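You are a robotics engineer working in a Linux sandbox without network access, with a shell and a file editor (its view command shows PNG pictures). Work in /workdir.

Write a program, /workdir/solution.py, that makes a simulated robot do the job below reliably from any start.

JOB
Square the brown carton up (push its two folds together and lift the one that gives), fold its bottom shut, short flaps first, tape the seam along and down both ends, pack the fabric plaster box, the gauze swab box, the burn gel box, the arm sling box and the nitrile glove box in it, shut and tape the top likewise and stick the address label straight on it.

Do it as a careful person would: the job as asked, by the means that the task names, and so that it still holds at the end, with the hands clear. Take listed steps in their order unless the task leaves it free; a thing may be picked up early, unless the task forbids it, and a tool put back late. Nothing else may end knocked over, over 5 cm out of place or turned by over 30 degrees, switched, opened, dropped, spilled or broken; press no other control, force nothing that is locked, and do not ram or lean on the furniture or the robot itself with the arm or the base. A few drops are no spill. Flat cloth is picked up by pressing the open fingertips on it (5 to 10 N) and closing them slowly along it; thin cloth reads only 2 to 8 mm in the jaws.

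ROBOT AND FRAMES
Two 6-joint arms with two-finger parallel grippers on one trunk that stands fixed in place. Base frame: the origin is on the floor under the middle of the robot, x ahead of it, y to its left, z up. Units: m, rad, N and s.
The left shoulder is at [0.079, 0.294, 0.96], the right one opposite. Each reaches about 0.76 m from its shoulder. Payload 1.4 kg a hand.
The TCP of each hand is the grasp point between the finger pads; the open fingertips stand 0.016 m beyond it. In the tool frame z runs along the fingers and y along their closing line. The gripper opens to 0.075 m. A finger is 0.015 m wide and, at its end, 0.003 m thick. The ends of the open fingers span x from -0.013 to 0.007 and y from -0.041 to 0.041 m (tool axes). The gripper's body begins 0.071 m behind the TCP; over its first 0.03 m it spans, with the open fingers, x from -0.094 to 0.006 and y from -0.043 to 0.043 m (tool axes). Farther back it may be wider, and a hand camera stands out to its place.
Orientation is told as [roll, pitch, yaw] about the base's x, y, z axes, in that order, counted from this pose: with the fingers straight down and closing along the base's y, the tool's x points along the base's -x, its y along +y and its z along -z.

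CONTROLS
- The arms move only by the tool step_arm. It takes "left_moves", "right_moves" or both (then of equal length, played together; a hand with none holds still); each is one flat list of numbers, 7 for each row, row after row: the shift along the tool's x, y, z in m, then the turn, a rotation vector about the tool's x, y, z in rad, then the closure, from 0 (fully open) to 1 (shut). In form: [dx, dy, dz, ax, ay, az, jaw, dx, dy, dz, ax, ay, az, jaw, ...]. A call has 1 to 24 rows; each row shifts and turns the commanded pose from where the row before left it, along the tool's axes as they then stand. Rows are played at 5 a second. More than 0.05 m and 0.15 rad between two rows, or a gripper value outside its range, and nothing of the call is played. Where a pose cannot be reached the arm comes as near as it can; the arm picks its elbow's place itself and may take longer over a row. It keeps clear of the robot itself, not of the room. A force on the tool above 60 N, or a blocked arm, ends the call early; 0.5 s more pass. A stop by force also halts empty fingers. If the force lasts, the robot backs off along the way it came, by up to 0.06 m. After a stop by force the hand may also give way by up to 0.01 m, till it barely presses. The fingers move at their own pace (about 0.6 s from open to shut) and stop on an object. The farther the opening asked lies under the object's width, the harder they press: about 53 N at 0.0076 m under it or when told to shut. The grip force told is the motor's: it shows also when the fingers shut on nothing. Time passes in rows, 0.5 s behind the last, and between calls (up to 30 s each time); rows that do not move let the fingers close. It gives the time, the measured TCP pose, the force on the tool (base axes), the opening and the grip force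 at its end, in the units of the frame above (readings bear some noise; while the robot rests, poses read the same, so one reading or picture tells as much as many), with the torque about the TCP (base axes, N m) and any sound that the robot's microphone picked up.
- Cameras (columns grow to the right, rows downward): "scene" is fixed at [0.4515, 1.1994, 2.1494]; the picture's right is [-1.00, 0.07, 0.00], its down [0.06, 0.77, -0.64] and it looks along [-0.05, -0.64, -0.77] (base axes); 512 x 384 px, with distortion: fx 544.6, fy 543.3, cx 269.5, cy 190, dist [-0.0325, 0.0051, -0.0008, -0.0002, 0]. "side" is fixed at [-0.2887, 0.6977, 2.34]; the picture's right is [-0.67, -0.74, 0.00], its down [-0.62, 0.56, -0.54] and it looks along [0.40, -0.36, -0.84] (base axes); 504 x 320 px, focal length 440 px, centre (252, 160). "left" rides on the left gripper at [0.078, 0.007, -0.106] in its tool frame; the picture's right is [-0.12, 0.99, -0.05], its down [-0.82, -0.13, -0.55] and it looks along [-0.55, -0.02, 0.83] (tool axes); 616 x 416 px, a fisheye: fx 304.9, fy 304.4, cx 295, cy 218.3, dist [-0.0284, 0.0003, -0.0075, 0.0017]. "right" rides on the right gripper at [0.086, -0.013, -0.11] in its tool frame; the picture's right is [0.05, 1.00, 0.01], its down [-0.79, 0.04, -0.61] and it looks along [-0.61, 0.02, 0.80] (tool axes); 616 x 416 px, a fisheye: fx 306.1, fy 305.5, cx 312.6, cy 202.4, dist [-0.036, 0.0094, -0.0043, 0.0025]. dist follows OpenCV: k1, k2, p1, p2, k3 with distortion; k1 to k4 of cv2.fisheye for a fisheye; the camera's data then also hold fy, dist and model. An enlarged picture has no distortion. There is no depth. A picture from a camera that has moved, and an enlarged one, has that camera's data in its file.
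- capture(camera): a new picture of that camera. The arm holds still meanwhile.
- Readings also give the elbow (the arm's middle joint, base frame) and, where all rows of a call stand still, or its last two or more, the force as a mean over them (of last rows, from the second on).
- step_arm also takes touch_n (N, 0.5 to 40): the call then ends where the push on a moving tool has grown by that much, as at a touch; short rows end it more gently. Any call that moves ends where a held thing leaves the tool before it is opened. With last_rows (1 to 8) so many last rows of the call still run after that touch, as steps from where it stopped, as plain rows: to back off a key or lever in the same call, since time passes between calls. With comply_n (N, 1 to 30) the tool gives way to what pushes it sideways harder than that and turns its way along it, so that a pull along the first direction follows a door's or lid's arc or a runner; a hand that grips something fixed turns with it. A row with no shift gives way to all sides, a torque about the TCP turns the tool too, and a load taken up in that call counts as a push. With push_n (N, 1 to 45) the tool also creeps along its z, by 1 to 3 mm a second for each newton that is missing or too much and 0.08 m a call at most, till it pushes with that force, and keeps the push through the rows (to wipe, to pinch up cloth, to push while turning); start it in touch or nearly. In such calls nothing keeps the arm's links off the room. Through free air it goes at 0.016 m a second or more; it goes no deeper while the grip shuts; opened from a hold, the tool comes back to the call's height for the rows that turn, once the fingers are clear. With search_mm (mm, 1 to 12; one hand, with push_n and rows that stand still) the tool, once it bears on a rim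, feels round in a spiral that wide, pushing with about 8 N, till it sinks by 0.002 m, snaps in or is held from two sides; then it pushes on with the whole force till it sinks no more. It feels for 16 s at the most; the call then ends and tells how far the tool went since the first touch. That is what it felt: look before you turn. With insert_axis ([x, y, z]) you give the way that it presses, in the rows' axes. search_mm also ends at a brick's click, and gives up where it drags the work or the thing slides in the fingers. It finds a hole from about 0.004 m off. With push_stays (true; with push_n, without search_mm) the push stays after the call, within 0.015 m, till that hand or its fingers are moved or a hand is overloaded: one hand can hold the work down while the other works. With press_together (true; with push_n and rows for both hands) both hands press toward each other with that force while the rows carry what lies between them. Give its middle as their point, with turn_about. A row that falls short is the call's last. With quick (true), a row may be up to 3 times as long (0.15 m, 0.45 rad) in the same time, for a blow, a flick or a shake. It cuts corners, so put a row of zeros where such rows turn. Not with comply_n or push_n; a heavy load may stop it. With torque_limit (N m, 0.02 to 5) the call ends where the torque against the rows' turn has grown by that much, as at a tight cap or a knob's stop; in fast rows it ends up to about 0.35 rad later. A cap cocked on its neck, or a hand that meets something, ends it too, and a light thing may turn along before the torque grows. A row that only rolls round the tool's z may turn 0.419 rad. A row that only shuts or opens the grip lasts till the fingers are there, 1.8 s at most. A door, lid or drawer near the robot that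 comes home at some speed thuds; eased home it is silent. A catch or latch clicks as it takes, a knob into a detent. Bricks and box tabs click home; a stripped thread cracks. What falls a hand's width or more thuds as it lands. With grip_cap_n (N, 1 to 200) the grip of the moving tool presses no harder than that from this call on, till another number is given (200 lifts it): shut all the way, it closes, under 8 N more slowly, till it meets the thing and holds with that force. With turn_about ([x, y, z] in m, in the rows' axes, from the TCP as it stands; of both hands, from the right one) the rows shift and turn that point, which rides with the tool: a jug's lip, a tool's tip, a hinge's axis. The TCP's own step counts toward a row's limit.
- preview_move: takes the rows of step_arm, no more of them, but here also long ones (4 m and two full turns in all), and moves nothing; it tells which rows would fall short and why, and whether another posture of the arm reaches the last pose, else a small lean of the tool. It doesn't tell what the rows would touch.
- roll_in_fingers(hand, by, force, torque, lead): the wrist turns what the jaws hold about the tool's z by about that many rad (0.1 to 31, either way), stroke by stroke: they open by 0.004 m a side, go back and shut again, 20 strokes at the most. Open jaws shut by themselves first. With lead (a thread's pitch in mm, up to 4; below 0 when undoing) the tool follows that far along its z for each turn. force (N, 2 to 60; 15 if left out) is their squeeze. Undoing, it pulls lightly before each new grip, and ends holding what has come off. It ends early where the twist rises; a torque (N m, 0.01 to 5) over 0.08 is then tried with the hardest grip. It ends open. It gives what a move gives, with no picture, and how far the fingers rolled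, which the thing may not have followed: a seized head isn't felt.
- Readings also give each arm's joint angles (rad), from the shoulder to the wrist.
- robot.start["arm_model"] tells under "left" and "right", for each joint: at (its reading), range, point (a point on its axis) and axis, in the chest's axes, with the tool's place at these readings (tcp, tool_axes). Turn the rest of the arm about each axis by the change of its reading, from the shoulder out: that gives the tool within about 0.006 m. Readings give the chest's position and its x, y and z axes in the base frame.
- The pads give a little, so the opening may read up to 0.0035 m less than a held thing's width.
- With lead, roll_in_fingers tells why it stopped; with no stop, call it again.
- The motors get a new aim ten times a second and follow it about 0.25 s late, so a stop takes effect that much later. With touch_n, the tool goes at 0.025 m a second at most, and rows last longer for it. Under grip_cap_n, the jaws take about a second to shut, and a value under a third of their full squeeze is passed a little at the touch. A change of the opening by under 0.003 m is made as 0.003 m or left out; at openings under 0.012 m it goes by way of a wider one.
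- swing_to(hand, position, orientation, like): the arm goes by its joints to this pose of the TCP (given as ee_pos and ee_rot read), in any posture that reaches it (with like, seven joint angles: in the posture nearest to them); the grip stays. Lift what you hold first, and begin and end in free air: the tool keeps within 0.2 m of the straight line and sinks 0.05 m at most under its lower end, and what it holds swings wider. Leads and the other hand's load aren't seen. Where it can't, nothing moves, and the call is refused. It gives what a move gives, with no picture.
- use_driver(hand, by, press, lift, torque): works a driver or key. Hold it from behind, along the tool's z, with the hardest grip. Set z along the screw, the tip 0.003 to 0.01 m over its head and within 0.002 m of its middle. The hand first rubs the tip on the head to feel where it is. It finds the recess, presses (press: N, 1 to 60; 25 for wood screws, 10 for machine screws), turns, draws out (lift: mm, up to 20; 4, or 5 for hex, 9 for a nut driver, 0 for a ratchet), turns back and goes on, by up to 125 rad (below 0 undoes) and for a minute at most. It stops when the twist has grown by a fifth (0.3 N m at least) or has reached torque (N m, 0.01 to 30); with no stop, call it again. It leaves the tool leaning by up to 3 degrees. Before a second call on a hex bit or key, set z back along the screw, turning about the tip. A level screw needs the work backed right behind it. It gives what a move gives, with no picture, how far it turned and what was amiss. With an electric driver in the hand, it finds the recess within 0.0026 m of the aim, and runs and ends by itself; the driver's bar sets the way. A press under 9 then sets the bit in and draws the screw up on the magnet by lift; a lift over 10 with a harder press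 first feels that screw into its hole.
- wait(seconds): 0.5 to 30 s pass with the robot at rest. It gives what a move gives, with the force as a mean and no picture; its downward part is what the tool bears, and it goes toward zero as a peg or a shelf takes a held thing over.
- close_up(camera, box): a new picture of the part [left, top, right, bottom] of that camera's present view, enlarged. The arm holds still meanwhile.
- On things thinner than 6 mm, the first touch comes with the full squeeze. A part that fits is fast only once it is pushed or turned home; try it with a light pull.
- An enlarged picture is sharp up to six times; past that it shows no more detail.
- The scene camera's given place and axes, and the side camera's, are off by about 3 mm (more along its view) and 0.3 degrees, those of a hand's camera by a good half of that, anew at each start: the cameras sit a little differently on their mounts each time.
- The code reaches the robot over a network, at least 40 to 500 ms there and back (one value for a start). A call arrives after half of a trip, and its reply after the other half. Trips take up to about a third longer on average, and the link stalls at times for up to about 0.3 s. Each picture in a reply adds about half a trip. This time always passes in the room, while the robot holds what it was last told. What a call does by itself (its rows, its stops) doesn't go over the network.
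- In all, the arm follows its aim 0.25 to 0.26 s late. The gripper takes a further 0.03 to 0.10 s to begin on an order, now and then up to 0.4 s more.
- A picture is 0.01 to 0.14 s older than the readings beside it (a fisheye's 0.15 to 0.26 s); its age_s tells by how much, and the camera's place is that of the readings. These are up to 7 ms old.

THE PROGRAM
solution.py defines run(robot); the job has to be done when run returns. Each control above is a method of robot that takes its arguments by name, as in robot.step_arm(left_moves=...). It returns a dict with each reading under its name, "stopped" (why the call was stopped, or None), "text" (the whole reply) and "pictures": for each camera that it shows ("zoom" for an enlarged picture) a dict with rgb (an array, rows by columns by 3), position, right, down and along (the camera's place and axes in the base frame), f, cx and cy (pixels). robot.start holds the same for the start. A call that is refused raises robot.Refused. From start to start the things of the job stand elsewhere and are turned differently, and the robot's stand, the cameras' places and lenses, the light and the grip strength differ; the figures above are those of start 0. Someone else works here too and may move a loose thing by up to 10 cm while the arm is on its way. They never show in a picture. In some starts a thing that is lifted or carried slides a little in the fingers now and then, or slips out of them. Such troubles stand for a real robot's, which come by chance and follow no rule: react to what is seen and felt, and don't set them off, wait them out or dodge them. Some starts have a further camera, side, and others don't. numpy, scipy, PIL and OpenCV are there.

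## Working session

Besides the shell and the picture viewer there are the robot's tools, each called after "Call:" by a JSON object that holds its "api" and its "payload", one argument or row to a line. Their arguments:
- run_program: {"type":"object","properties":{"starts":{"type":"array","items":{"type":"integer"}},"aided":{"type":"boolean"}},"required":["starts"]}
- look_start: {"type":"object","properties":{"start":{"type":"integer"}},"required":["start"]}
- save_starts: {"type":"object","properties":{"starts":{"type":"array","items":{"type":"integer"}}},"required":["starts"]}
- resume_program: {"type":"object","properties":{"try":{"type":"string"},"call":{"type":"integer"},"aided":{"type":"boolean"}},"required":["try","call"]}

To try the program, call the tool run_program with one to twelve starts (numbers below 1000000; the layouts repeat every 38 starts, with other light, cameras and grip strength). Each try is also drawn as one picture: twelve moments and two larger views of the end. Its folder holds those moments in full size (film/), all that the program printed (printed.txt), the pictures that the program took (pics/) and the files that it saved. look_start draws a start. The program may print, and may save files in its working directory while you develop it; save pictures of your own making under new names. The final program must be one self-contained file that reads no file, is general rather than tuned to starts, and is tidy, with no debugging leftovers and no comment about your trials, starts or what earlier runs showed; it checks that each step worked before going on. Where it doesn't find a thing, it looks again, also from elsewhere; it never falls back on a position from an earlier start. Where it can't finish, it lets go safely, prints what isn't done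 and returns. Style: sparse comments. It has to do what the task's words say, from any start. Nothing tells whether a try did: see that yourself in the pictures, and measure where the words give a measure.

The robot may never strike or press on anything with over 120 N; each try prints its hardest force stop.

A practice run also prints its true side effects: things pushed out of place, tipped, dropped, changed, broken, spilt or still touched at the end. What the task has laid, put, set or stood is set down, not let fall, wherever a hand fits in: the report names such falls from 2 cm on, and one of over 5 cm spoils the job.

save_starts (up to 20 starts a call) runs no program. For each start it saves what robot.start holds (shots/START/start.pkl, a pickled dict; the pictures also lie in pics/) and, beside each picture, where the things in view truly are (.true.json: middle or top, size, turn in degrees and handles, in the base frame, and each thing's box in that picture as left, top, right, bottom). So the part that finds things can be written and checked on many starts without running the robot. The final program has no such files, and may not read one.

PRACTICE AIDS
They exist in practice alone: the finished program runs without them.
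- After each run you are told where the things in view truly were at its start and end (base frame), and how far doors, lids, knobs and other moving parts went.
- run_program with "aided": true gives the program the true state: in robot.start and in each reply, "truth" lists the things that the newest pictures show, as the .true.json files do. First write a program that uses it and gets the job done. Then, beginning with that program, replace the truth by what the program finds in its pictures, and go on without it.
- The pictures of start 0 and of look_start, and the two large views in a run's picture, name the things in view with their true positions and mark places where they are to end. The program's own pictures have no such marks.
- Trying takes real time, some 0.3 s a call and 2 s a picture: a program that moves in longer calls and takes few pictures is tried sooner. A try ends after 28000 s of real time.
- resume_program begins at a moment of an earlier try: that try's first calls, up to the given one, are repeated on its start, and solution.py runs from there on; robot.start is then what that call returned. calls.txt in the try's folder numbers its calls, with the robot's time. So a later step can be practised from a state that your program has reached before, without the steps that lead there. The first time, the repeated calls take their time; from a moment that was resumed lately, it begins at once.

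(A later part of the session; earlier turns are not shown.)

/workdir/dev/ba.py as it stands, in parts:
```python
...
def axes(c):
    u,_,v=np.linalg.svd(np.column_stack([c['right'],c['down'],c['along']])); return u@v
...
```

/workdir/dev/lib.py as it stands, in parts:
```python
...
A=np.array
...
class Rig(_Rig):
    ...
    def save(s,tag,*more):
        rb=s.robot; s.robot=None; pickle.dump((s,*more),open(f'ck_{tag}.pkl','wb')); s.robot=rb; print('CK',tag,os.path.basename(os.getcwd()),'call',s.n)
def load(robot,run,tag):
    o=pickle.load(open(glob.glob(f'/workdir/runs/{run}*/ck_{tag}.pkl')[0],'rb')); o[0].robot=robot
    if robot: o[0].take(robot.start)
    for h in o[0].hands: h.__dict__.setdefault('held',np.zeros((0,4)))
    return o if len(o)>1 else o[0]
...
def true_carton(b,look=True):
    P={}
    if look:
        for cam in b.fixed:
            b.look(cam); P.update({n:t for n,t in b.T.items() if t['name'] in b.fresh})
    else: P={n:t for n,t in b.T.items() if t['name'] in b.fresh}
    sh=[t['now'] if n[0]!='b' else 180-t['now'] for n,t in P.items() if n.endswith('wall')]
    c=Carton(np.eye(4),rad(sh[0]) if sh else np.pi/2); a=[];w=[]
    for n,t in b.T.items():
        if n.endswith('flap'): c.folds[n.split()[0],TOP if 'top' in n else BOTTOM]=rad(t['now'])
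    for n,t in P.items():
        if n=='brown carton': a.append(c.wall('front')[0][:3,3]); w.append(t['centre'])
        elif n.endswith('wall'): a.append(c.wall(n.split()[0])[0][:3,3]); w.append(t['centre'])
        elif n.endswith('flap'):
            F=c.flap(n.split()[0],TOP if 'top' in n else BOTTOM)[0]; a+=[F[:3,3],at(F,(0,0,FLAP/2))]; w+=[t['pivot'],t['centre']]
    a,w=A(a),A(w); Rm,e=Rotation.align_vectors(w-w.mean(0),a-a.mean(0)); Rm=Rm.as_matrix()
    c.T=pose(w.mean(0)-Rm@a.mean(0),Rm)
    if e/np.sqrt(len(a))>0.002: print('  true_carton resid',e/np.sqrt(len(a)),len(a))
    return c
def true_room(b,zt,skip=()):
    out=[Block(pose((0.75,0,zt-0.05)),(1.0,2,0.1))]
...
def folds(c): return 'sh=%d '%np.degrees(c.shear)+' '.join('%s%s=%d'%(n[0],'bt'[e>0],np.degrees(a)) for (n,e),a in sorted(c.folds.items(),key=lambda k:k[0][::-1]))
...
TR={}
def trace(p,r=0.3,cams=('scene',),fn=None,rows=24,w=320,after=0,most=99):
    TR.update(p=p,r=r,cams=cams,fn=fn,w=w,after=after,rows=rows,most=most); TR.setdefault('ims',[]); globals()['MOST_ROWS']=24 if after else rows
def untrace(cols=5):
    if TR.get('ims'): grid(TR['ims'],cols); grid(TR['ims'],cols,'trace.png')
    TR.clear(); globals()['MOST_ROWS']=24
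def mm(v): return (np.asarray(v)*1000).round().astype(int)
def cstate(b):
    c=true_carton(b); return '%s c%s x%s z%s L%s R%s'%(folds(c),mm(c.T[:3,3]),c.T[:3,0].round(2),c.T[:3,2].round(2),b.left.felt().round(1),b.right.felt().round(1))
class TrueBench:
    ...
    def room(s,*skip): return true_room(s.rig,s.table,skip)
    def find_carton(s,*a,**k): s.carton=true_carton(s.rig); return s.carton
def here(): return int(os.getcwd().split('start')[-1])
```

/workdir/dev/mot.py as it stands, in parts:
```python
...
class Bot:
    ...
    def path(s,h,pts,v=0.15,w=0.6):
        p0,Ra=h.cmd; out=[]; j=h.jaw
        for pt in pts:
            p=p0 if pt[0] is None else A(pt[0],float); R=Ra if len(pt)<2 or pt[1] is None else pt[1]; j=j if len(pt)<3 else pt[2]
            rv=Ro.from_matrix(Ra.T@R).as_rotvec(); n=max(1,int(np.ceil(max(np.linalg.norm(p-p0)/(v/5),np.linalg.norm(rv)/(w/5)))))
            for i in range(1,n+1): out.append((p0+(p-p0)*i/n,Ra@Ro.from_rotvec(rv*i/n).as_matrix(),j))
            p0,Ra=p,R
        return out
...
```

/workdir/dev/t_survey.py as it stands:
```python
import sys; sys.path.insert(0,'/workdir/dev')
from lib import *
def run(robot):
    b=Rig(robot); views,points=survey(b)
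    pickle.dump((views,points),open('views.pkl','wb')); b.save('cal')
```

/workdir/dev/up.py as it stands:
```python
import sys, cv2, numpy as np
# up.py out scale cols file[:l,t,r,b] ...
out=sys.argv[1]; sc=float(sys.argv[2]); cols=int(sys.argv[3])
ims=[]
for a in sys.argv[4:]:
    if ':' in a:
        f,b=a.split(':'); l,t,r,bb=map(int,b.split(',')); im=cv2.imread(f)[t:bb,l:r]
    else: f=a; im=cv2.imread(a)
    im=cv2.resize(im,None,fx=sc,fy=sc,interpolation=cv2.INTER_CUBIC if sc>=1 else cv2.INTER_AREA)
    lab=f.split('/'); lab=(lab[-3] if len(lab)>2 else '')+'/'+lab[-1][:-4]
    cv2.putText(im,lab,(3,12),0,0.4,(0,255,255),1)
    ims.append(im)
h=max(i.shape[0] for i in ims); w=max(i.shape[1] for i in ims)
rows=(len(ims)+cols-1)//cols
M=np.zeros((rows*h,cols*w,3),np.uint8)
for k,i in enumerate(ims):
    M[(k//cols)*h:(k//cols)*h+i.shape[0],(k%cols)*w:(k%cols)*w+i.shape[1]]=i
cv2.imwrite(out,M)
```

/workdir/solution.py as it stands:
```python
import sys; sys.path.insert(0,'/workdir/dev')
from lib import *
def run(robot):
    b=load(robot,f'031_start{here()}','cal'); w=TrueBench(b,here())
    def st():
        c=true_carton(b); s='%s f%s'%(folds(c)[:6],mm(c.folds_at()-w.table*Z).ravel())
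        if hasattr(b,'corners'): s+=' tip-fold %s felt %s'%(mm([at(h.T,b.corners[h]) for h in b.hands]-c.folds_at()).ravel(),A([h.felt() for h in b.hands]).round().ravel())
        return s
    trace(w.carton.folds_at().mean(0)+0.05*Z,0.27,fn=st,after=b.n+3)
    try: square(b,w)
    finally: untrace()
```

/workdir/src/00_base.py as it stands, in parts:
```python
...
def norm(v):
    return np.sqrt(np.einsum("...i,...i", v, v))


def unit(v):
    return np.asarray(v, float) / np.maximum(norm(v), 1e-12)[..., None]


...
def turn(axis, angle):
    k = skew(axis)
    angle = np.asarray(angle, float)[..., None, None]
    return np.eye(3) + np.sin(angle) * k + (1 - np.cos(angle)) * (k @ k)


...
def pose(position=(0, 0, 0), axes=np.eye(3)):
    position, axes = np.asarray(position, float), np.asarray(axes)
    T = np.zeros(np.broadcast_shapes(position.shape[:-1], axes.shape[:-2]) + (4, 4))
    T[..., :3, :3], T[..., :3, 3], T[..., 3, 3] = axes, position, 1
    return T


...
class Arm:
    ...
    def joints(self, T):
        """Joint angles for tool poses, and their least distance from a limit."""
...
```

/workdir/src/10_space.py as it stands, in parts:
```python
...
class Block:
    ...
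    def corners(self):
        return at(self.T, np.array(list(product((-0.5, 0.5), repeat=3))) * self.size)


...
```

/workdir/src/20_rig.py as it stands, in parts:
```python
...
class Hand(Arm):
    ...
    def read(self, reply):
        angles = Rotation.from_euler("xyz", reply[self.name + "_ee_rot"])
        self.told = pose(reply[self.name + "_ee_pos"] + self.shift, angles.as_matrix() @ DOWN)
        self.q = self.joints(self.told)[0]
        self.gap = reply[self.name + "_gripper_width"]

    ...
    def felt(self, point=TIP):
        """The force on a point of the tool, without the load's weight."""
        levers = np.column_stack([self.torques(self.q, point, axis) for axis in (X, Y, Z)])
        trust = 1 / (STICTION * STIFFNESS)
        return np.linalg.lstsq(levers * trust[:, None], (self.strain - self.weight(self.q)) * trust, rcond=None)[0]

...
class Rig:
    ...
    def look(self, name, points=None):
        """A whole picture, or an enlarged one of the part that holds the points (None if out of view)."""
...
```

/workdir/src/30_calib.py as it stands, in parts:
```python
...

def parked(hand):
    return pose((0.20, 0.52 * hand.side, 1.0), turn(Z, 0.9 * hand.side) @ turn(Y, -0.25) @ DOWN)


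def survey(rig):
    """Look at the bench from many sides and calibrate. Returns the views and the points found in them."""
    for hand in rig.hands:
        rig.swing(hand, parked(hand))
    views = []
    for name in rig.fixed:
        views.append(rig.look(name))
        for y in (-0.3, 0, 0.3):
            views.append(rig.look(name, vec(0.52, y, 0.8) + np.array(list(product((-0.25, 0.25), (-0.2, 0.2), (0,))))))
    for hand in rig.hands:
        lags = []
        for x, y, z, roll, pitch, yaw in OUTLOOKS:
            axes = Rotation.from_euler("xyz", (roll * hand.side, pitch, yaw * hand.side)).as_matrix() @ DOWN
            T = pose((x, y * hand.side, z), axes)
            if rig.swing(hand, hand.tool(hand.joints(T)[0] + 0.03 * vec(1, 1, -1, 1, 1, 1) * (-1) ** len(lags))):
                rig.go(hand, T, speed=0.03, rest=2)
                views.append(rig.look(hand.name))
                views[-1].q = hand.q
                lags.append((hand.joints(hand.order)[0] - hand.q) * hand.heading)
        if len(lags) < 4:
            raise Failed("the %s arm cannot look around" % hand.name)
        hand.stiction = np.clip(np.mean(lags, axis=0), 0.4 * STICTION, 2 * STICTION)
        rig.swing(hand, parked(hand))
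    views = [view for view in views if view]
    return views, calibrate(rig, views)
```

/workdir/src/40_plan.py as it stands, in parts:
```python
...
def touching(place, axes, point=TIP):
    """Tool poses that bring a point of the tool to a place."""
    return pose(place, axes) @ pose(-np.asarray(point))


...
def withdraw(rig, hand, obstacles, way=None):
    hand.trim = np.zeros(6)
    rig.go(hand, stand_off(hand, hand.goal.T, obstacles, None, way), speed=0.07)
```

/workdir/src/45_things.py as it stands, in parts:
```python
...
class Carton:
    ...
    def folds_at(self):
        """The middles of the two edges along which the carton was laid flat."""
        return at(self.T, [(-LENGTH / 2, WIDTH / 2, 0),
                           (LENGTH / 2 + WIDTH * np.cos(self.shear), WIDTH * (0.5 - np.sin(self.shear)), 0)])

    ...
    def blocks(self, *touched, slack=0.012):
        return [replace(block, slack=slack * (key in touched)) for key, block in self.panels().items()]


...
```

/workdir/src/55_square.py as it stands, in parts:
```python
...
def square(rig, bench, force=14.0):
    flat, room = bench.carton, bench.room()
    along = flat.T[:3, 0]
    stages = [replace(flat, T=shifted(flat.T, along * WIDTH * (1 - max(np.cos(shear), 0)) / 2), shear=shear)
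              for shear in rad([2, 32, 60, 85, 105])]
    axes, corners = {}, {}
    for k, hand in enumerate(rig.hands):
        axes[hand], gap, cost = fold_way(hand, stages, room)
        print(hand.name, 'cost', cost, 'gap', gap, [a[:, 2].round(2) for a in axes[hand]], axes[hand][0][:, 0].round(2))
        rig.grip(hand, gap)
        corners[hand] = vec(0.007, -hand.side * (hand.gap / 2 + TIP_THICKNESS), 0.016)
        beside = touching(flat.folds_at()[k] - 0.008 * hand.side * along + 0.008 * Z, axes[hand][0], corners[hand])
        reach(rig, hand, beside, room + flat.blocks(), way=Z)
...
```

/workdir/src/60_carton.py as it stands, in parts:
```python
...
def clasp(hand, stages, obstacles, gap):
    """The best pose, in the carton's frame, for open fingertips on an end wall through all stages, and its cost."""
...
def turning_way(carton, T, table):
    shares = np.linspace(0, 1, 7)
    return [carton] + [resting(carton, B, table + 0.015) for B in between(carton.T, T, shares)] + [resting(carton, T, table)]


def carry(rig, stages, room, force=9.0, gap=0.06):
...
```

View /workdir/view/a.png

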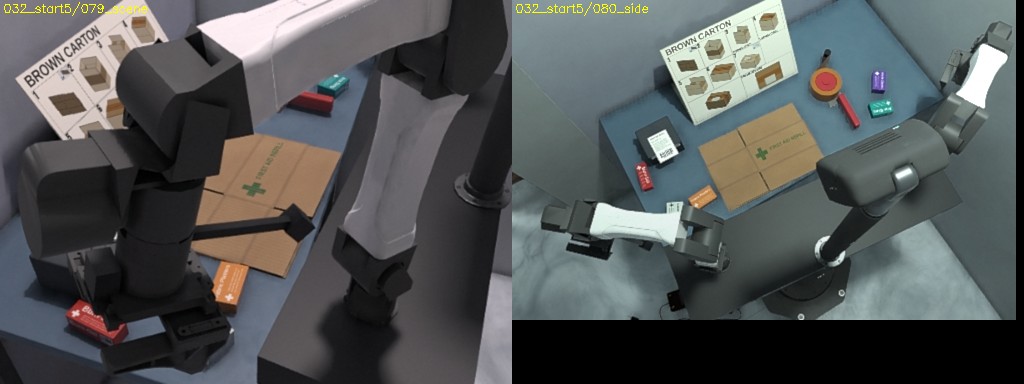

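```bash
cd /workdir && python3 - <<'E'
p='/workdir/src/30_calib.py'; s=open(p).read()
a=s.index('def parked(hand):'); b=s.index('def survey(rig):')
s=s[:a]+'''def parked(rig, hand):
    """A pose beside the work that leaves the scene camera the best view."""
    eye = rig.fixed["scene"].told[:3, 3]
    sight = unit(np.array(list(product(np.linspace(0.28, 0.62, 5), np.linspace(-0.5, 0.5, 11), (0.8,)))) - eye)
    poses = np.array([pose((0.06, 0.3 * hand.side, 0), turn(Z, bearing * hand.side)) @ pose((out, 0, 1.0), turn(Y, -0.25) @ DOWN)
                      for bearing, out in product((1.0, 1.4, 0.6, 1.8), (0.24, 0.16))])
    balls = hand.balls(hand.joints(poses)[0])
    hidden = norm(np.cross(balls[:, :, None, :3] - eye, sight)) < balls[..., 3:]
    return poses[np.argmin(hidden.any(axis=1).sum(axis=1) + 0.5 * np.arange(len(poses)))]


'''+s[b:]
s=s.replace('parked(hand))','parked(rig, hand))')
open(p,'w').write(s)
E
cat > dev/t.py <<'E'
from lib import *
class R: pass
for st in range(38):
    r=R(); r.start=pickle.load(open(f'/workdir/shots/{st}/start.pkl','rb')); b=Rig(r)
    print(st,b.fixed['scene'].T[:3,3].round(1),int(b.fixed['scene'].f[0]),'S' if 'side' in b.fixed else '-',*[(parked(b,h)[:2,3]*100).astype(int) for h in b.hands],round(min(h.joints(parked(b,h))[1] for h in b.hands),1),end=' | ' if st%2==0 else '\n')
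E
cd dev && python3 t.py; cp t_survey.py ../solution.py
```

```text
0 [0.5 1.2 2.1] 544 S [18 50] [ 18 -50] 0.4 | 1 [0.5 0.6 1.6] 475 S [18 50] [ 18 -50] 0.4
2 [0.5 1.  1.8] 528 S [18 50] [ 18 -50] 0.4 | 3 [0.2 0.4 1.7] 528 S [18 50] [ 18 -50] 0.4
4 [0.7 0.9 1.8] 482 S [18 50] [ 18 -50] 0.4 | 5 [0.  0.8 1.4] 528 S [ 0 53] [ 18 -50] 0.4
6 [0.5 0.7 1.4] 459 S [18 50] [ 18 -50] 0.4 | 7 [0.  1.  2.2] 533 S [10 53] [ 18 -50] 0.4
8 [0.5 0.7 1.6] 372 S [18 50] [ 18 -50] 0.4 | 9 [-0.1 -0.4  1.7] 397 S [18 50] [  0 -53] 0.4
10 [ 0.1 -0.4  1.7] 528 S [18 50] [ 14 -43] 0.3 | 11 [0.1 0.5 1.7] 523 S [10 53] [ 18 -50] 0.4
12 [0.5 1.1 1.6] 544 S [18 50] [ 18 -50] 0.4 | 13 [0.6 1.1 1.6] 518 S [18 50] [ 18 -50] 0.4
14 [0.6 0.5 1.7] 433 S [18 50] [ 18 -50] 0.4 | 15 [0.6 0.7 1.7] 327 S [18 50] [ 18 -50] 0.4
16 [0.6 0.9 1.4] 391 S [18 50] [ 18 -50] 0.4 | 17 [0.6 0.7 1.5] 502 S [18 50] [ 18 -50] 0.4
18 [-0.3  0.9  1.8] 513 S [ 0 53] [ 18 -50] 0.4 | 19 [0.2 0.5 1.7] 505 S [14 43] [ 18 -50] 0.3
20 [0.1 0.6 1.5] 450 S [10 53] [ 18 -50] 0.4 | 21 [0.3 0.6 1.7] 366 S [18 50] [ 18 -50] 0.4
22 [1.1 1.  2.1] 518 S [18 50] [ 18 -50] 0.4 | 23 [0.  0.7 1.4] 462 S [ 0 53] [ 18 -50] 0.4
24 [0.1 0.7 1.5] 523 S [10 53] [ 18 -50] 0.4 | 25 [ 0.1 -0.5  1.7] 398 S [18 50] [ 10 -53] 0.4
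26 [0.5 0.7 1.7] 390 S [18 50] [ 18 -50] 0.4 | 27 [0.4 0.9 1.5] 382 S [18 50] [ 18 -50] 0.4
28 [0.5 0.7 1.6] 465 S [18 50] [ 18 -50] 0.4 | 29 [0.4 1.  1.5] 398 S [18 50] [ 18 -50] 0.4
30 [0.8 0.8 1.9] 523 S [18 50] [ 18 -50] 0.4 | 31 [0.5 0.7 1.7] 399 S [18 50] [ 18 -50] 0.4
32 [0.6 0.6 1.5] 335 S [18 50] [ 18 -50] 0.4 | 33 [0.1 0.5 1.7] 316 S [10 53] [ 18 -50] 0.4
34 [0.  0.  1.5] 278 S [18 50] [ 18 -50] 0.4 | 35 [0.8 0.8 1.5] 411 S [18 50] [ 18 -50] 0.4
36 [0.1 0.4 1.7] 505 S [18 50] [ 18 -50] 0.4 | 37 [0.1 1.  1.7] 523 S [10 53] [ 18 -50] 0.4
```

Call:
{"api": "run_program", "payload": {
  "starts": [30,16,9],
  "aided": true
}}

```text
start 30: the program ran to its end; ended at 54 s after 66 calls; force stops 0; side effects: none; picture: runs/033_start30/film.png
truly, at the start (base frame, m): brown carton middle [0.361, -0.005, 0.746], turned -88.0 degrees; fabric plaster box middle [0.604, -0.515, 0.756], turned -148.0 degrees; brown carton inside top [0.317, -0.007, 0.823], turned -88.0 degrees; gauze swab box middle [0.336, 0.217, 0.762], turned -99.0 degrees; burn gel box middle [0.359, 0.325, 0.758], turned -162.0 degrees; arm sling box middle [0.453, 0.254, 0.758], turned -43.0 degrees; nitrile glove box middle [0.254, -0.473, 0.759], turned 69.0 degrees; address label middle [0.66, 0.171, 0.819], turned -98.0 degrees; red tape gun middle [0.393, -0.344, 0.773], turned -47.0 degrees; brown carton right bottom flap middle [0.282, -0.192, 0.748], turned to -0.0 degrees (shut 90.0, open 0.0); brown carton right wall middle [0.367, -0.19, 0.748], turned to 2.0 degrees (shut 90.0, open 0.0); brown carton back bottom flap middle [0.277, -0.157, 0.754], turned to 0.0 degrees (shut 90.0, open 0.0); brown carton back wall middle [0.366, -0.155, 0.754],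 turned to 178.0 degrees (shut 90.0, open 0.0); brown carton back top flap middle [0.455, -0.152, 0.754], turned to 0.0 degrees (shut 90.0, open 0.0)
truly, at the end (base frame, m): brown carton middle [0.361, -0.005, 0.746], turned -88.0 degrees; fabric plaster box middle [0.604, -0.515, 0.756], turned -148.0 degrees; brown carton inside top [0.317, -0.007, 0.823], turned -88.0 degrees; gauze swab box middle [0.336, 0.217, 0.762], turned -99.0 degrees; burn gel box middle [0.359, 0.325, 0.758], turned -162.0 degrees; arm sling box middle [0.453, 0.254, 0.758], turned -43.0 degrees; nitrile glove box middle [0.254, -0.473, 0.759], turned 69.0 degrees; address label middle [0.66, 0.171, 0.819], turned -98.0 degrees; red tape gun middle [0.393, -0.344, 0.773], turned -47.0 degrees; brown carton right bottom flap middle [0.282, -0.192, 0.748], turned to -0.0 degrees (shut 90.0, open 0.0); brown carton back bottom flap middle [0.277, -0.157, 0.754], turned to 0.0 degrees (shut 90.0, open 0.0); brown carton right wall middle [0.367, -0.19, 0.748], turned to 2.0 degrees (shut 90.0, open 0.0)
truly, parts that move: brown carton right bottom flap turns from 90 (shut) to 0 (open) degrees: -0 at the start, -0 to -0 on the way, -0 at the end; brown carton right wall turns from 90 (shut) to 0 (open) degrees: 2 at the start, 2 to 2 on the way, 2 at the end; brown carton back bottom flap turns from 90 (shut) to 0 (open) degrees: 0 at the start, 0 to 0 on the way, 0 at the end; brown carton back wall turns from 90 (shut) to 0 (open) degrees: 178 at the start, 178 to 178 on the way, 178 at the end; brown carton back top flap turns from 90 (shut) to 0 (open) degrees: 0 at the start, 0 to 0 on the way, 0 at the end; brown carton left wall turns from 90 (shut) to 0 (open) degrees: 2 at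 the start, 2 to 2 on the way, 2 at the end; brown carton left top flap turns from 90 (shut) to 0 (open) degrees: 0 at the start, 0 to 0 on the way, 0 at the end; brown carton left bottom flap turns from 90 (shut) to 0 (open) degrees: 0 at the start, 0 to 0 on the way, 0 at the end
CK cal 033_start30 call 66

start 16: the program ran to its end; ended at 53 s after 64 calls; force stops 0; side effects: none; picture: runs/033_start16/film.png
truly, at the start (base frame, m): brown carton middle [0.454, 0.234, 0.751], turned -91.0 degrees; fabric plaster box middle [0.422, 0.451, 0.762], turned 105.0 degrees; brown carton inside top [0.409, 0.235, 0.828], turned -91.0 degrees; gauze swab box middle [0.509, -0.316, 0.768], turned 16.0 degrees; burn gel box middle [0.378, 0.527, 0.764], turned 10.0 degrees; arm sling box middle [0.653, -0.346, 0.764], turned -113.0 degrees; nitrile glove box middle [0.313, 0.445, 0.765], turned 93.0 degrees; address label middle [0.574, 0.424, 0.824], turned -109.0 degrees; brown carton back bottom flap middle [0.362, 0.086, 0.76], turned to 0.0 degrees (shut 90.0, open 0.0); brown carton back wall middle [0.451, 0.084, 0.76], turned to 178.0 degrees (shut 90.0, open 0.0); brown carton front bottom flap middle [0.365, 0.236, 0.751], turned to 0.0 degrees (shut 90.0, open 0.0); brown carton left bottom flap middle [0.369, 0.271, 0.757], turned to 0.0 degrees (shut 90.0, open 0.0); brown carton back top flap middle [0.54, 0.083, 0.76], turned to 0.0 degrees (shut 90.0, open 0.0); brown carton left wall middle [0.454, 0.269, 0.757], turned to 2.0 degrees (shut 90.0, open 0.0); red tape gun middle [0.492, -0.16, 0.778], turned -1.0 degrees; brown carton front top flap middle [0.543, 0.233, 0.751], turned to 0.0 degrees (shut 90.0, open 0.0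)
truly, at the end (base frame, m): brown carton middle [0.454, 0.234, 0.751], turned -91.0 degrees; fabric plaster box middle [0.422, 0.451, 0.762], turned 105.0 degrees; brown carton inside top [0.409, 0.235, 0.828], turned -91.0 degrees; gauze swab box middle [0.509, -0.316, 0.768], turned 16.0 degrees; burn gel box middle [0.378, 0.527, 0.764], turned 10.0 degrees; arm sling box middle [0.653, -0.346, 0.764], turned -113.0 degrees; nitrile glove box middle [0.313, 0.445, 0.765], turned 93.0 degrees; address label middle [0.574, 0.424, 0.824], turned -109.0 degrees; brown carton left bottom flap middle [0.369, 0.271, 0.757], turned to 0.0 degrees (shut 90.0, open 0.0); brown carton front bottom flap middle [0.365, 0.236, 0.751], turned to 0.0 degrees (shut 90.0, open 0.0); brown carton left wall middle [0.454, 0.269, 0.757], turned to 2.0 degrees (shut 90.0, open 0.0); red tape gun middle [0.492, -0.16, 0.778], turned -1.0 degrees
truly, parts that move: brown carton back bottom flap turns from 90 (shut) to 0 (open) degrees: 0 at the start, 0 to 0 on the way, 0 at the end; brown carton back wall turns from 90 (shut) to 0 (open) degrees: 178 at the start, 178 to 178 on the way, 178 at the end; brown carton front bottom flap turns from 90 (shut) to 0 (open) degrees: 0 at the start, 0 to 0 on the way, 0 at the end; brown carton left bottom flap turns from 90 (shut) to 0 (open) degrees: 0 at the start, 0 to 0 on the way, 0 at the end; brown carton back top flap turns from 90 (shut) to 0 (open) degrees: 0 at the start, 0 to 0 on the way, 0 at the end; brown carton left wall turns from 90 (shut) to 0 (open) degrees: 2 at the start, 2 to 2 on the way, 2 at the end; brown carton front top flap turns from 90 (shut) to 0 (open) degrees: 0 at the start, 0 to 0 on the way, 0 at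 the end; brown carton left top flap turns from 90 (shut) to 0 (open) degrees: 0 at the start, 0 to 0 on the way, 0 at the end
  stopped 2 stopped (right hand): the arm was blocked; the commanded pose is now the measured one
  stopped 39 stopped (right hand): the arm was blocked; the commanded pose is now the measured one
  stopped 64 stopped (right hand): the arm was blocked; the commanded pose is now the measured one
CK cal 033_start16 call 64

start 9: the program ran to its end; ended at 76 s after 66 calls; force stops 1, the hardest at 126 N; side effects: none; picture: runs/033_start9/film.png
truly, at the start (base frame, m): fabric plaster box middle [0.479, 0.33, 0.762], turned 124.0 degrees; brown carton inside top [0.303, 0.027, 0.828], turned -85.0 degrees; gauze swab box middle [0.313, 0.26, 0.768], turned 78.0 degrees; burn gel box middle [0.404, -0.518, 0.764], turned 91.0 degrees; arm sling box middle [0.313, 0.385, 0.764], turned 152.0 degrees; nitrile glove box middle [0.246, -0.513, 0.765], turned 6.0 degrees; address label middle [0.593, 0.217, 0.824], turned -95.0 degrees; brown carton left wall middle [0.344, 0.066, 0.758], turned to 2.0 degrees (shut 90.0, open 0.0); brown carton left bottom flap middle [0.259, 0.058, 0.758], turned to 0.0 degrees (shut 90.0, open 0.0); red tape gun middle [0.384, -0.306, 0.778], turned -31.0 degrees; brown carton front bottom flap middle [0.259, 0.023, 0.752], turned to 0.0 degrees (shut 90.0, open 0.0); brown carton left top flap middle [0.428, 0.074, 0.758], turned to 0.0 degrees (shut 90.0, open 0.0); brown carton front top flap middle [0.435, 0.039, 0.752], turned to 0.0 degrees (shut 90.0, open 0.0); brown carton back wall middle [0.361, -0.118, 0.76], turned to 178.0 degrees (shut 90.0, open 0.0); brown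 carton back bottom flap middle [0.273, -0.126, 0.76], turned to 0.1 degrees (shut 90.0, open 0.0); brown carton back top flap middle [0.449, -0.11, 0.76], turned to 0.0 degrees (shut 90.0, open 0.0)
truly, at the end (base frame, m): brown carton middle [0.347, 0.031, 0.752], turned -85.0 degrees; fabric plaster box middle [0.479, 0.33, 0.762], turned 124.0 degrees; brown carton inside top [0.303, 0.027, 0.828], turned -85.0 degrees; gauze swab box middle [0.313, 0.26, 0.768], turned 78.0 degrees; burn gel box middle [0.404, -0.518, 0.764], turned 91.0 degrees; arm sling box middle [0.313, 0.385, 0.764], turned 152.0 degrees; nitrile glove box middle [0.246, -0.513, 0.765], turned 6.0 degrees; address label middle [0.593, 0.217, 0.824], turned -95.0 degrees; red tape gun middle [0.384, -0.306, 0.778], turned -31.0 degrees
truly, parts that move: brown carton left wall turns from 90 (shut) to 0 (open) degrees: 2 at the start, 2 to 2 on the way, 2 at the end; brown carton left bottom flap turns from 90 (shut) to 0 (open) degrees: 0 at the start, 0 to 0 on the way, 0 at the end; brown carton front bottom flap turns from 90 (shut) to 0 (open) degrees: 0 at the start, 0 to 0 on the way, 0 at the end; brown carton left top flap turns from 90 (shut) to 0 (open) degrees: 0 at the start, 0 to 0 on the way, 0 at the end; brown carton front top flap turns from 90 (shut) to 0 (open) degrees: 0 at the start, 0 to 0 on the way, 0 at the end; brown carton back wall turns from 90 (shut) to 0 (open) degrees: 178 at the start, 178 to 178 on the way, 178 at the end; brown carton back bottom flap turns from 90 (shut) to 0 (open) degrees: 0.1 at the start, 0.1 to 0.1 on the way, 0.1 at the end; brown carton back top flap turns from 90 (shut) to 0 (open) degrees: 0 at the start, 0 to 0 on the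 way, 0 at the end
  stopped 2 stopped (right hand): the force on the tool passed its limit at 126 N (the readings are from after the stop); the commanded pose is now the measured one
  stopped 66 stopped (right hand): the arm was blocked; the commanded pose is now the measured one
CK cal 033_start9 call 66
```

```bash
cd /workdir && ls runs/033_start9/film | head -20; python3 dev/up.py view/a.png 0.8 3 $(ls runs/033_start9/film/* | tail -2) runs/033_start9/pics/000_side.png $(ls runs/033_start16/film/* | tail -2) runs/033_start16/pics/000_side.png; head -3 runs/033_start9/calls.txt | cut -c1-200; head -3 runs/033_start16/calls.txt | cut -c1-200
```

```text
00_0s.png
01_4s.png
02_14s.png
03_21s.png
04_27s.png
05_32s.png
06_43s.png
07_48s.png
08_55s.png
09_61s.png
10_72s.png
11_76s.png
1 1.9 s swing_to
2 3.6 s swing_to
3 4.0 s capture
1 1.1 s swing_to
2 3.3 s swing_to
3 3.3 s capture
```

View /workdir/view/a.png

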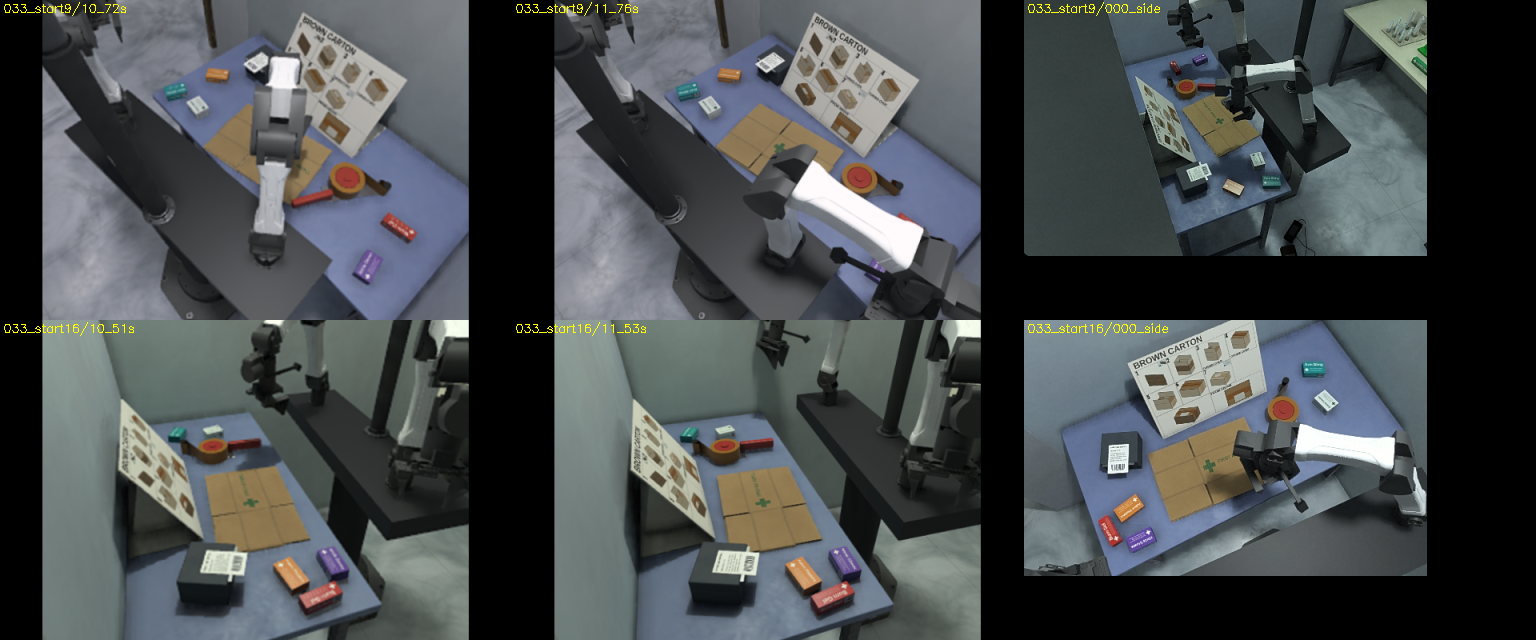

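```bash
cd /workdir
cat > solution.py <<'E'
import sys; sys.path.insert(0,'/workdir/dev')
from lib import *
def run(robot):
    b=load(robot,f'033_start{here()}','cal'); w=TrueBench(b,here())
    def st():
        c=true_carton(b); s='%s f%s'%(folds(c)[:6],mm(c.folds_at()-w.table*Z).ravel())
        if hasattr(b,'corners') and len(b.corners)>1: s+=' tip-fold %s felt %s'%(mm([at(h.T,b.corners[h]) for h in b.hands]-c.folds_at()).ravel(),A([h.felt() for h in b.hands]).round().ravel())
        return s
    trace(w.carton.folds_at().mean(0)+0.05*Z,0.27,fn=st,after=b.n+3)
    try: square(b,w)
    finally: untrace()
E
python3 - <<'E'
p='/workdir/dev/lib.py'; s=open(p).read()
s=s.replace("""        for cam in b.fixed:
            b.look(cam); P.update({n:t for n,t in b.T.items() if t['name'] in b.fresh})
""","""        p=getattr(b,'lastc',None); p=A(b.T['brown carton']['centre']) if p is None else p.T[:3,3]
        for cam in b.fixed:
            b.fresh=[]; b.look(cam,p+0.25*A([[1,.7,0],[-1,-.7,0],[1,-.7,0],[-1,.7,0]])@b.fixed[cam].T[:3,:3].T); P.update({n:t for n,t in b.T.items() if t['name'] in b.fresh})
        if sum(n.endswith('flap') for n in P)<2: print('  no truth'); return b.lastc
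""").replace("""len(a))
    return c""","""len(a))
    b.lastc=c
    return c""")
open(p,'w').write(s)
E
```

```text
(no output)
```

Call:
{"api": "resume_program", "payload": {
  "try": "033_start30",
  "call": 66,
  "aided": true
}}

```text
start 30: the program ran to its end; ended at 91 s after 72 calls; force stops 0; side effects: rc carton right is still touched; rc carton left is still touched; picture: runs/034_start30/film.png
truly, at the start (base frame, m): brown carton middle [0.361, -0.005, 0.746], turned -88.0 degrees; fabric plaster box middle [0.604, -0.515, 0.756], turned -148.0 degrees; brown carton inside top [0.317, -0.007, 0.823], turned -88.0 degrees; gauze swab box middle [0.336, 0.217, 0.762], turned -99.0 degrees; burn gel box middle [0.359, 0.325, 0.758], turned -162.0 degrees; arm sling box middle [0.453, 0.254, 0.758], turned -43.0 degrees; nitrile glove box middle [0.254, -0.473, 0.759], turned 69.0 degrees; address label middle [0.66, 0.171, 0.819], turned -98.0 degrees; red tape gun middle [0.393, -0.344, 0.773], turned -47.0 degrees; brown carton right bottom flap middle [0.282, -0.192, 0.748], turned to -0.0 degrees (shut 90.0, open 0.0); brown carton right wall middle [0.367, -0.19, 0.748], turned to 2.0 degrees (shut 90.0, open 0.0); brown carton back bottom flap middle [0.277, -0.157, 0.754], turned to 0.0 degrees (shut 90.0, open 0.0); brown carton back wall middle [0.366, -0.155, 0.754], turned to 178.0 degrees (shut 90.0, open 0.0); brown carton back top flap middle [0.455, -0.152, 0.754], turned to 0.0 degrees (shut 90.0, open 0.0)
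truly, at the end (base frame, m): brown carton middle [0.373, -0.069, 0.747], turned -88.0 degrees; fabric plaster box middle [0.604, -0.515, 0.756], turned -148.0 degrees; brown carton inside top [0.329, -0.072, 0.823], turned -88.0 degrees; gauze swab box middle [0.336, 0.217, 0.762], turned -99.0 degrees; burn gel box middle [0.359, 0.325, 0.758], turned -162.0 degrees; arm sling box middle [0.453, 0.254, 0.758], turned -43.0 degrees; nitrile glove box middle [0.254, -0.473, 0.759], turned 69.0 degrees; address label middle [0.66, 0.171, 0.819], turned -98.0 degrees; brown carton left wall middle [0.368, 0.052, 0.824], turned to 97.7 degrees (shut 90.0, open 0.0); brown carton right wall middle [0.378, -0.172, 0.822], turned to 97.7 degrees (shut 90.0, open 0.0); brown carton left bottom flap middle [0.283, 0.048, 0.824], turned to 0.0 degrees (shut 90.0, open 0.0); brown carton left top flap middle [0.453, 0.055, 0.824], turned to -0.0 degrees (shut 90.0, open 0.0); brown carton back wall middle [0.372, -0.051, 0.899], turned to 82.3 degrees (shut 90.0, open 0.0); brown carton right bottom flap middle [0.293, -0.175, 0.822], turned to -0.1 degrees (shut 90.0, open 0.0); brown carton right top flap middle [0.462, -0.168, 0.822], turned to -0.0 degrees (shut 90.0, open 0.0); brown carton back bottom flap middle [0.284, -0.055, 0.899], turned to 0.5 degrees (shut 90.0, open 0.0)
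truly, parts that move: brown carton right bottom flap turns from 90 (shut) to 0 (open) degrees: -0 at the start, -0.1 to -0 on the way, -0.1 at the end; brown carton right wall turns from 90 (shut) to 0 (open) degrees: 2 at the start, 2 to 97.7 on the way, 97.7 at the end; brown carton back bottom flap turns from 90 (shut) to 0 (open) degrees: 0 at the start, 0 to 0.5 on the way, 0.5 at the end; brown carton back wall turns from 90 (shut) to 0 (open) degrees: 178 at the start, 82.3 to 178 on the way, 82.3 at the end; brown carton back top flap turns from 90 (shut) to 0 (open) degrees: 0 at the start, 0 to 0 on the way, -0 at the end; brown carton left wall turns from 90 (shut) to 0 (open) degrees: 2 at the start, 2 to 97.7 on the way, 97.7 at the end; brown carton left top flap turns from 90 (shut) to 0 (open) degrees: 0 at the start, 0 to 0 on the way, -0 at the end; brown carton left bottom flap turns from 90 (shut) to 0 (open) degrees: 0 at the start, 0 to 0 on the way, 0 at the end
left cost 8.508247062560406 gap 0 [array([ 0.31, -0.53, -0.79]), array([ 0.31, -0.53, -0.79]), array([ 0.31, -0.53, -0.79]), array([ 0.32, -0.7 , -0.64]), array([ 0.32, -0.7 , -0.64])] [-0.93 -0.35 -0.13]
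71 sh=2 b f[ 358  105    5  370 -265    7]
75 sh=2 b f[ 358  105    5  370 -265    7]
79 sh=2 b f[ 358  105    5  370 -265    7]
83 sh=2 b f[ 358  105    5  370 -265    7]
right cost 119.0973785235086 gap 0.013991297936371716 [array([ 0.37,  0.21, -0.9 ]), array([ 0.37,  0.21, -0.9 ]), array([ 0.37,  0.21, -0.9 ]), array([ 0.37,  0.21, -0.9 ]), array([ 0.37,  0.21, -0.9 ])] [-0.78  0.61 -0.17]
87 sh=2 b f[ 358  105    5  370 -265    7]
91 sh=2 b f[ 358  105    5  370 -265    8]
95 sh=2 b f[ 358  105    5  370 -265    8]
99 sh=2 b f[ 358  105    5  370 -265    8]
103 sh=2 b f[ 358  105    5  370 -265    8]
107 sh=2 b f[ 358  105    5  370 -265    8]
111 sh=2 b f[ 358  105    5  370 -265    8] tip-fold [-8 10 -1  5 -6 13] felt [-1.  1.  5. -3. -1. 15.]
115 sh=2 b f[ 359  102    5  369 -267    7] tip-fold [-9 -5 -2  4 14  8] felt [-0.  2. -1.  0. -4.  8.]
119 sh=2 b f[ 361  102    5  369 -268    8] tip-fold [-9 -2 -3  5 10  5] felt [  1.   9.  -6.   2. -11.   2.]
123 sh=9 b f[ 395   91   27  314 -268   55] tip-fold [-7 -2 -3  4  9  3] felt [  3.  14.  -1.  -3. -14.   3.]
127 sh=47  f[ 372   71    9  347 -252  111] tip-fold [-8 -3  1  4 14  6] felt [ 1.  4. -0. -0. -4.  1.]
131 sh=64  f[ 372   55    3  361 -230  138] tip-fold [-9 -3  0  4 14  6] felt [-1. 10.  2. -1. -6.  7.]
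135 sh=96  f[ 371   45    5  377 -161  152] tip-fold [-9 -3 -2  4 12  9] felt [-1.  8.  1. -1. -2.  8.]
```

View /workdir/view/a.png

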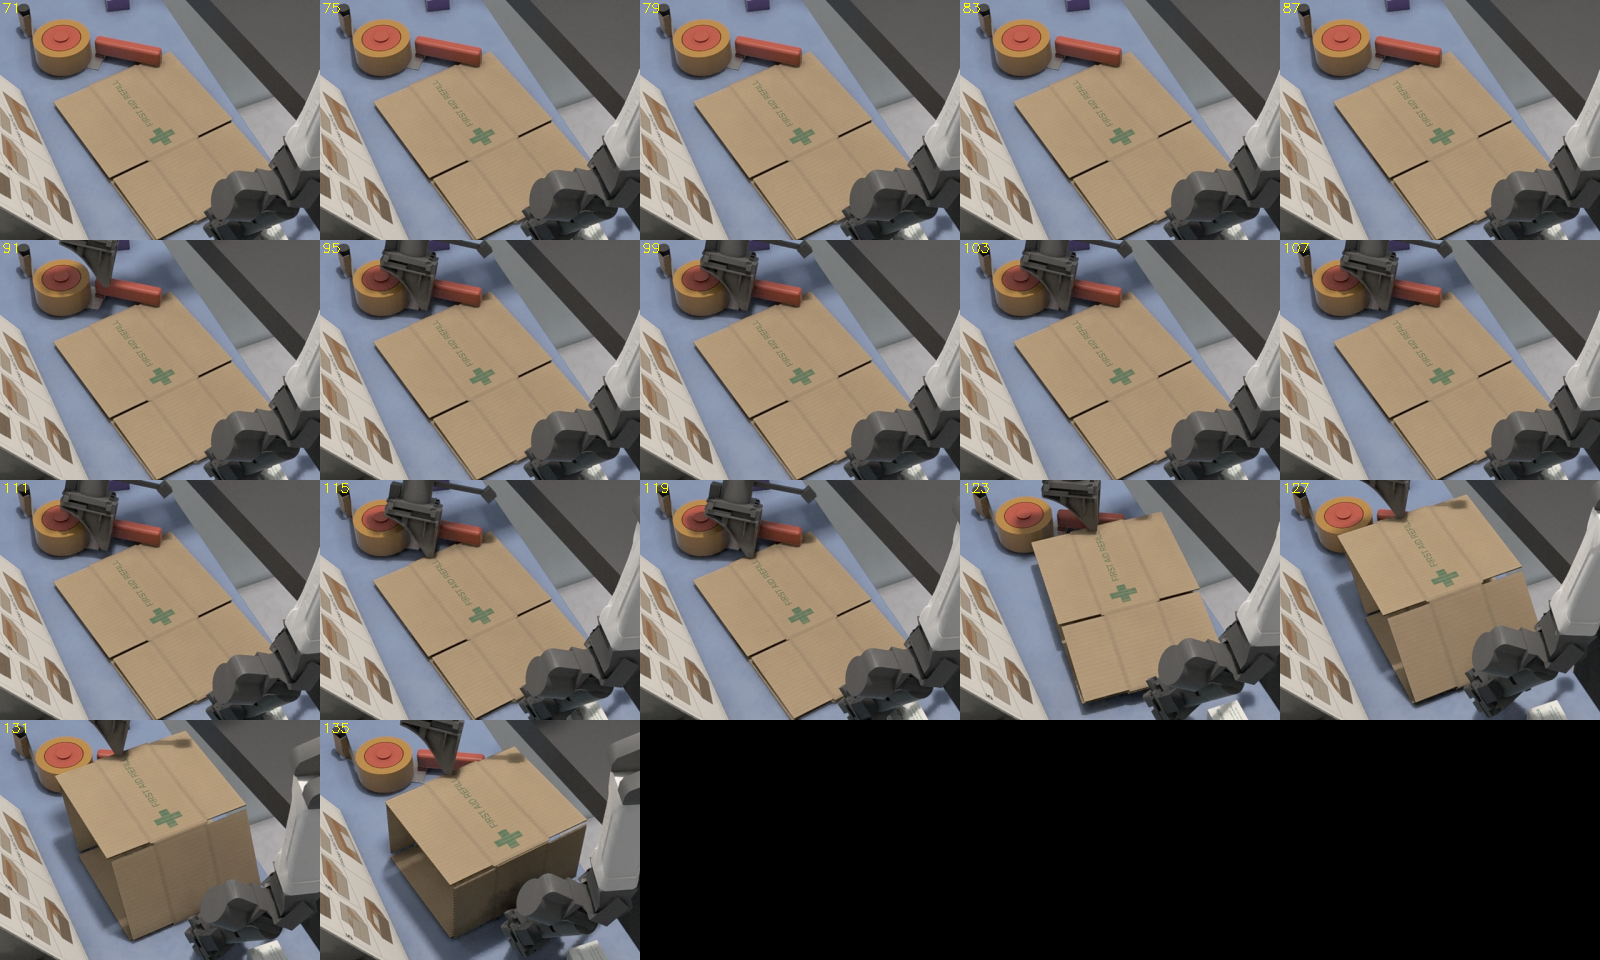

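```bash
cd /workdir && python3 - <<'E'
p='/workdir/src/55_square.py'; s=open(p).read()
s=s.replace("rad([2, 32, 60, 85, 105])]","rad([2, 32, 60, 85, 108])]")
s+='''    left, right = rig.hands
    last = stages[-1]
    hinge, axis = at(last.T, (LENGTH / 2, WIDTH / 2, 0)), -last.T[:3, 2]
    fold = at(right.goal.T, corners[right])

    def bent(shear, down):
        place = hinge + turn(axis, rad(shear) - last.shear) @ (fold - hinge)
        return Aim(touching(place, axes[right][-1], corners[right]), None, -down * (Z + 0.2 * along), corners[right])

    rig.go(right, bent(115, 5), speed=0.04)
    rig.go(left, left.goal.T)
    withdraw(rig, left, room + replace(last, shear=rad(135)).blocks(), way=0.3 * Z - along)
    rig.go(right, bent(125, 4), bent(136, 5), speed=0.04, rest=12)
    rig.go(right, bent(120, 1.5), bent(105, 1), bent(90, 0), speed=0.04)
    withdraw(rig, right, room + replace(last, shear=rad(85)).blocks(), way=Z + along)
'''
open(p,'w').write(s)
E
cat > solution.py <<'E'
import sys; sys.path.insert(0,'/workdir/dev')
from lib import *
def run(robot):
    b=load(robot,f'033_start{here()}','cal'); w=TrueBench(b,here())
    def st():
        c=true_carton(b); s='%s f%s'%(folds(c)[:6],mm(c.folds_at()-w.table*Z).ravel())
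        if hasattr(b,'corners') and len(b.corners)>1: s+=' tip-fold %s felt %s'%(mm([at(h.T,b.corners[h]) for h in b.hands]-c.folds_at()).ravel(),A([h.felt() for h in b.hands]).round().ravel())
        return s
    trace(w.carton.folds_at().mean(0)+0.05*Z,0.3,fn=st,after=b.n+18,w=280)
    try:
        square(b,w); w.find_carton(); b.save('sq',w); del b.corners
        c=w.carton; TR['fn']=lambda:cstate(b)
        T=pose((0.40,c.T[1,3],0),np.column_stack([-Y,-X,-Z]))
        stages=turning_way(c,T,w.table); print([clasp(h,stages,w.room()+TRUNK,0.06)[1] for h in b.hands])
        carry(b,stages,w.room()); w.find_carton(); b.save('up',w)
    finally: untrace()
E
```

```text
(no output)
```

Call:
{"api": "resume_program", "payload": {
  "try": "033_start30",
  "call": 66,
  "aided": true
}}

```text
start 30: the program crashed; ended at 55 s after 2 calls; force stops 0; side effects: none; picture: runs/035_start30/film.png
truly, at the start (base frame, m): brown carton middle [0.361, -0.005, 0.746], turned -88.0 degrees; fabric plaster box middle [0.604, -0.515, 0.756], turned -148.0 degrees; brown carton inside top [0.317, -0.007, 0.823], turned -88.0 degrees; gauze swab box middle [0.336, 0.217, 0.762], turned -99.0 degrees; burn gel box middle [0.359, 0.325, 0.758], turned -162.0 degrees; arm sling box middle [0.453, 0.254, 0.758], turned -43.0 degrees; nitrile glove box middle [0.254, -0.473, 0.759], turned 69.0 degrees; address label middle [0.66, 0.171, 0.819], turned -98.0 degrees; red tape gun middle [0.393, -0.344, 0.773], turned -47.0 degrees; brown carton right bottom flap middle [0.282, -0.192, 0.748], turned to -0.0 degrees (shut 90.0, open 0.0); brown carton right wall middle [0.367, -0.19, 0.748], turned to 2.0 degrees (shut 90.0, open 0.0); brown carton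 back bottom flap middle [0.277, -0.157, 0.754], turned to 0.0 degrees (shut 90.0, open 0.0); brown carton back wall middle [0.366, -0.155, 0.754], turned to 178.0 degrees (shut 90.0, open 0.0); brown carton back top flap middle [0.455, -0.152, 0.754], turned to 0.0 degrees (shut 90.0, open 0.0)
truly, at the end (base frame, m): brown carton middle [0.361, -0.005, 0.746], turned -88.0 degrees; fabric plaster box middle [0.604, -0.515, 0.756], turned -148.0 degrees; brown carton inside top [0.317, -0.007, 0.823], turned -88.0 degrees; gauze swab box middle [0.336, 0.217, 0.762], turned -99.0 degrees; burn gel box middle [0.359, 0.325, 0.758], turned -162.0 degrees; arm sling box middle [0.453, 0.254, 0.758], turned -43.0 degrees; nitrile glove box middle [0.254, -0.473, 0.759], turned 69.0 degrees; address label middle [0.66, 0.171, 0.819], turned -98.0 degrees; red tape gun middle [0.393, -0.344, 0.773], turned -47.0 degrees; brown carton right bottom flap middle [0.282, -0.192, 0.748], turned to -0.0 degrees (shut 90.0, open 0.0); brown carton back bottom flap middle [0.277, -0.157, 0.754], turned to 0.0 degrees (shut 90.0, open 0.0); brown carton right wall middle [0.367, -0.19, 0.748], turned to 2.0 degrees (shut 90.0, open 0.0)
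truly, parts that move: brown carton right bottom flap turns from 90 (shut) to 0 (open) degrees: -0 at the start, -0 to -0 on the way, -0 at the end; brown carton right wall turns from 90 (shut) to 0 (open) degrees: 2 at the start, 2 to 2 on the way, 2 at the end; brown carton back bottom flap turns from 90 (shut) to 0 (open) degrees: 0 at the start, 0 to 0 on the way, 0 at the end; brown carton back wall turns from 90 (shut) to 0 (open) degrees: 178 at the start, 178 to 178 on the way, 178 at the end; brown carton back top flap turns from 90 (shut) to 0 (open) degrees: 0 at the start, 0 to 0 on the way, 0 at the end
  no truth
Traceback (most recent call last):
  File "solution.py", line 4, in run
    b=load(robot,f'033_start{here()}','cal'); w=TrueBench(b,here())
                                                ~~~~~~~~~^^^^^^^^^^
  File "/workdir/dev/lib.py", line 125, in __init__
    s.carton=true_carton(b); s.table=np.median([b.T[n]['foot_top_z'][0] for n in BOXN if n in b.T])
             ~~~~~~~~~~~^^^
  File "/workdir/dev/lib.py", line 78, in true_carton
    if sum(n.endswith('flap') for n in P)<2: print('  no truth'); return b.lastc
                                                                         ^^^^^^^
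AttributeError: 'Rig' object has no attribute 'lastc'. Did you mean: 'last'?
```

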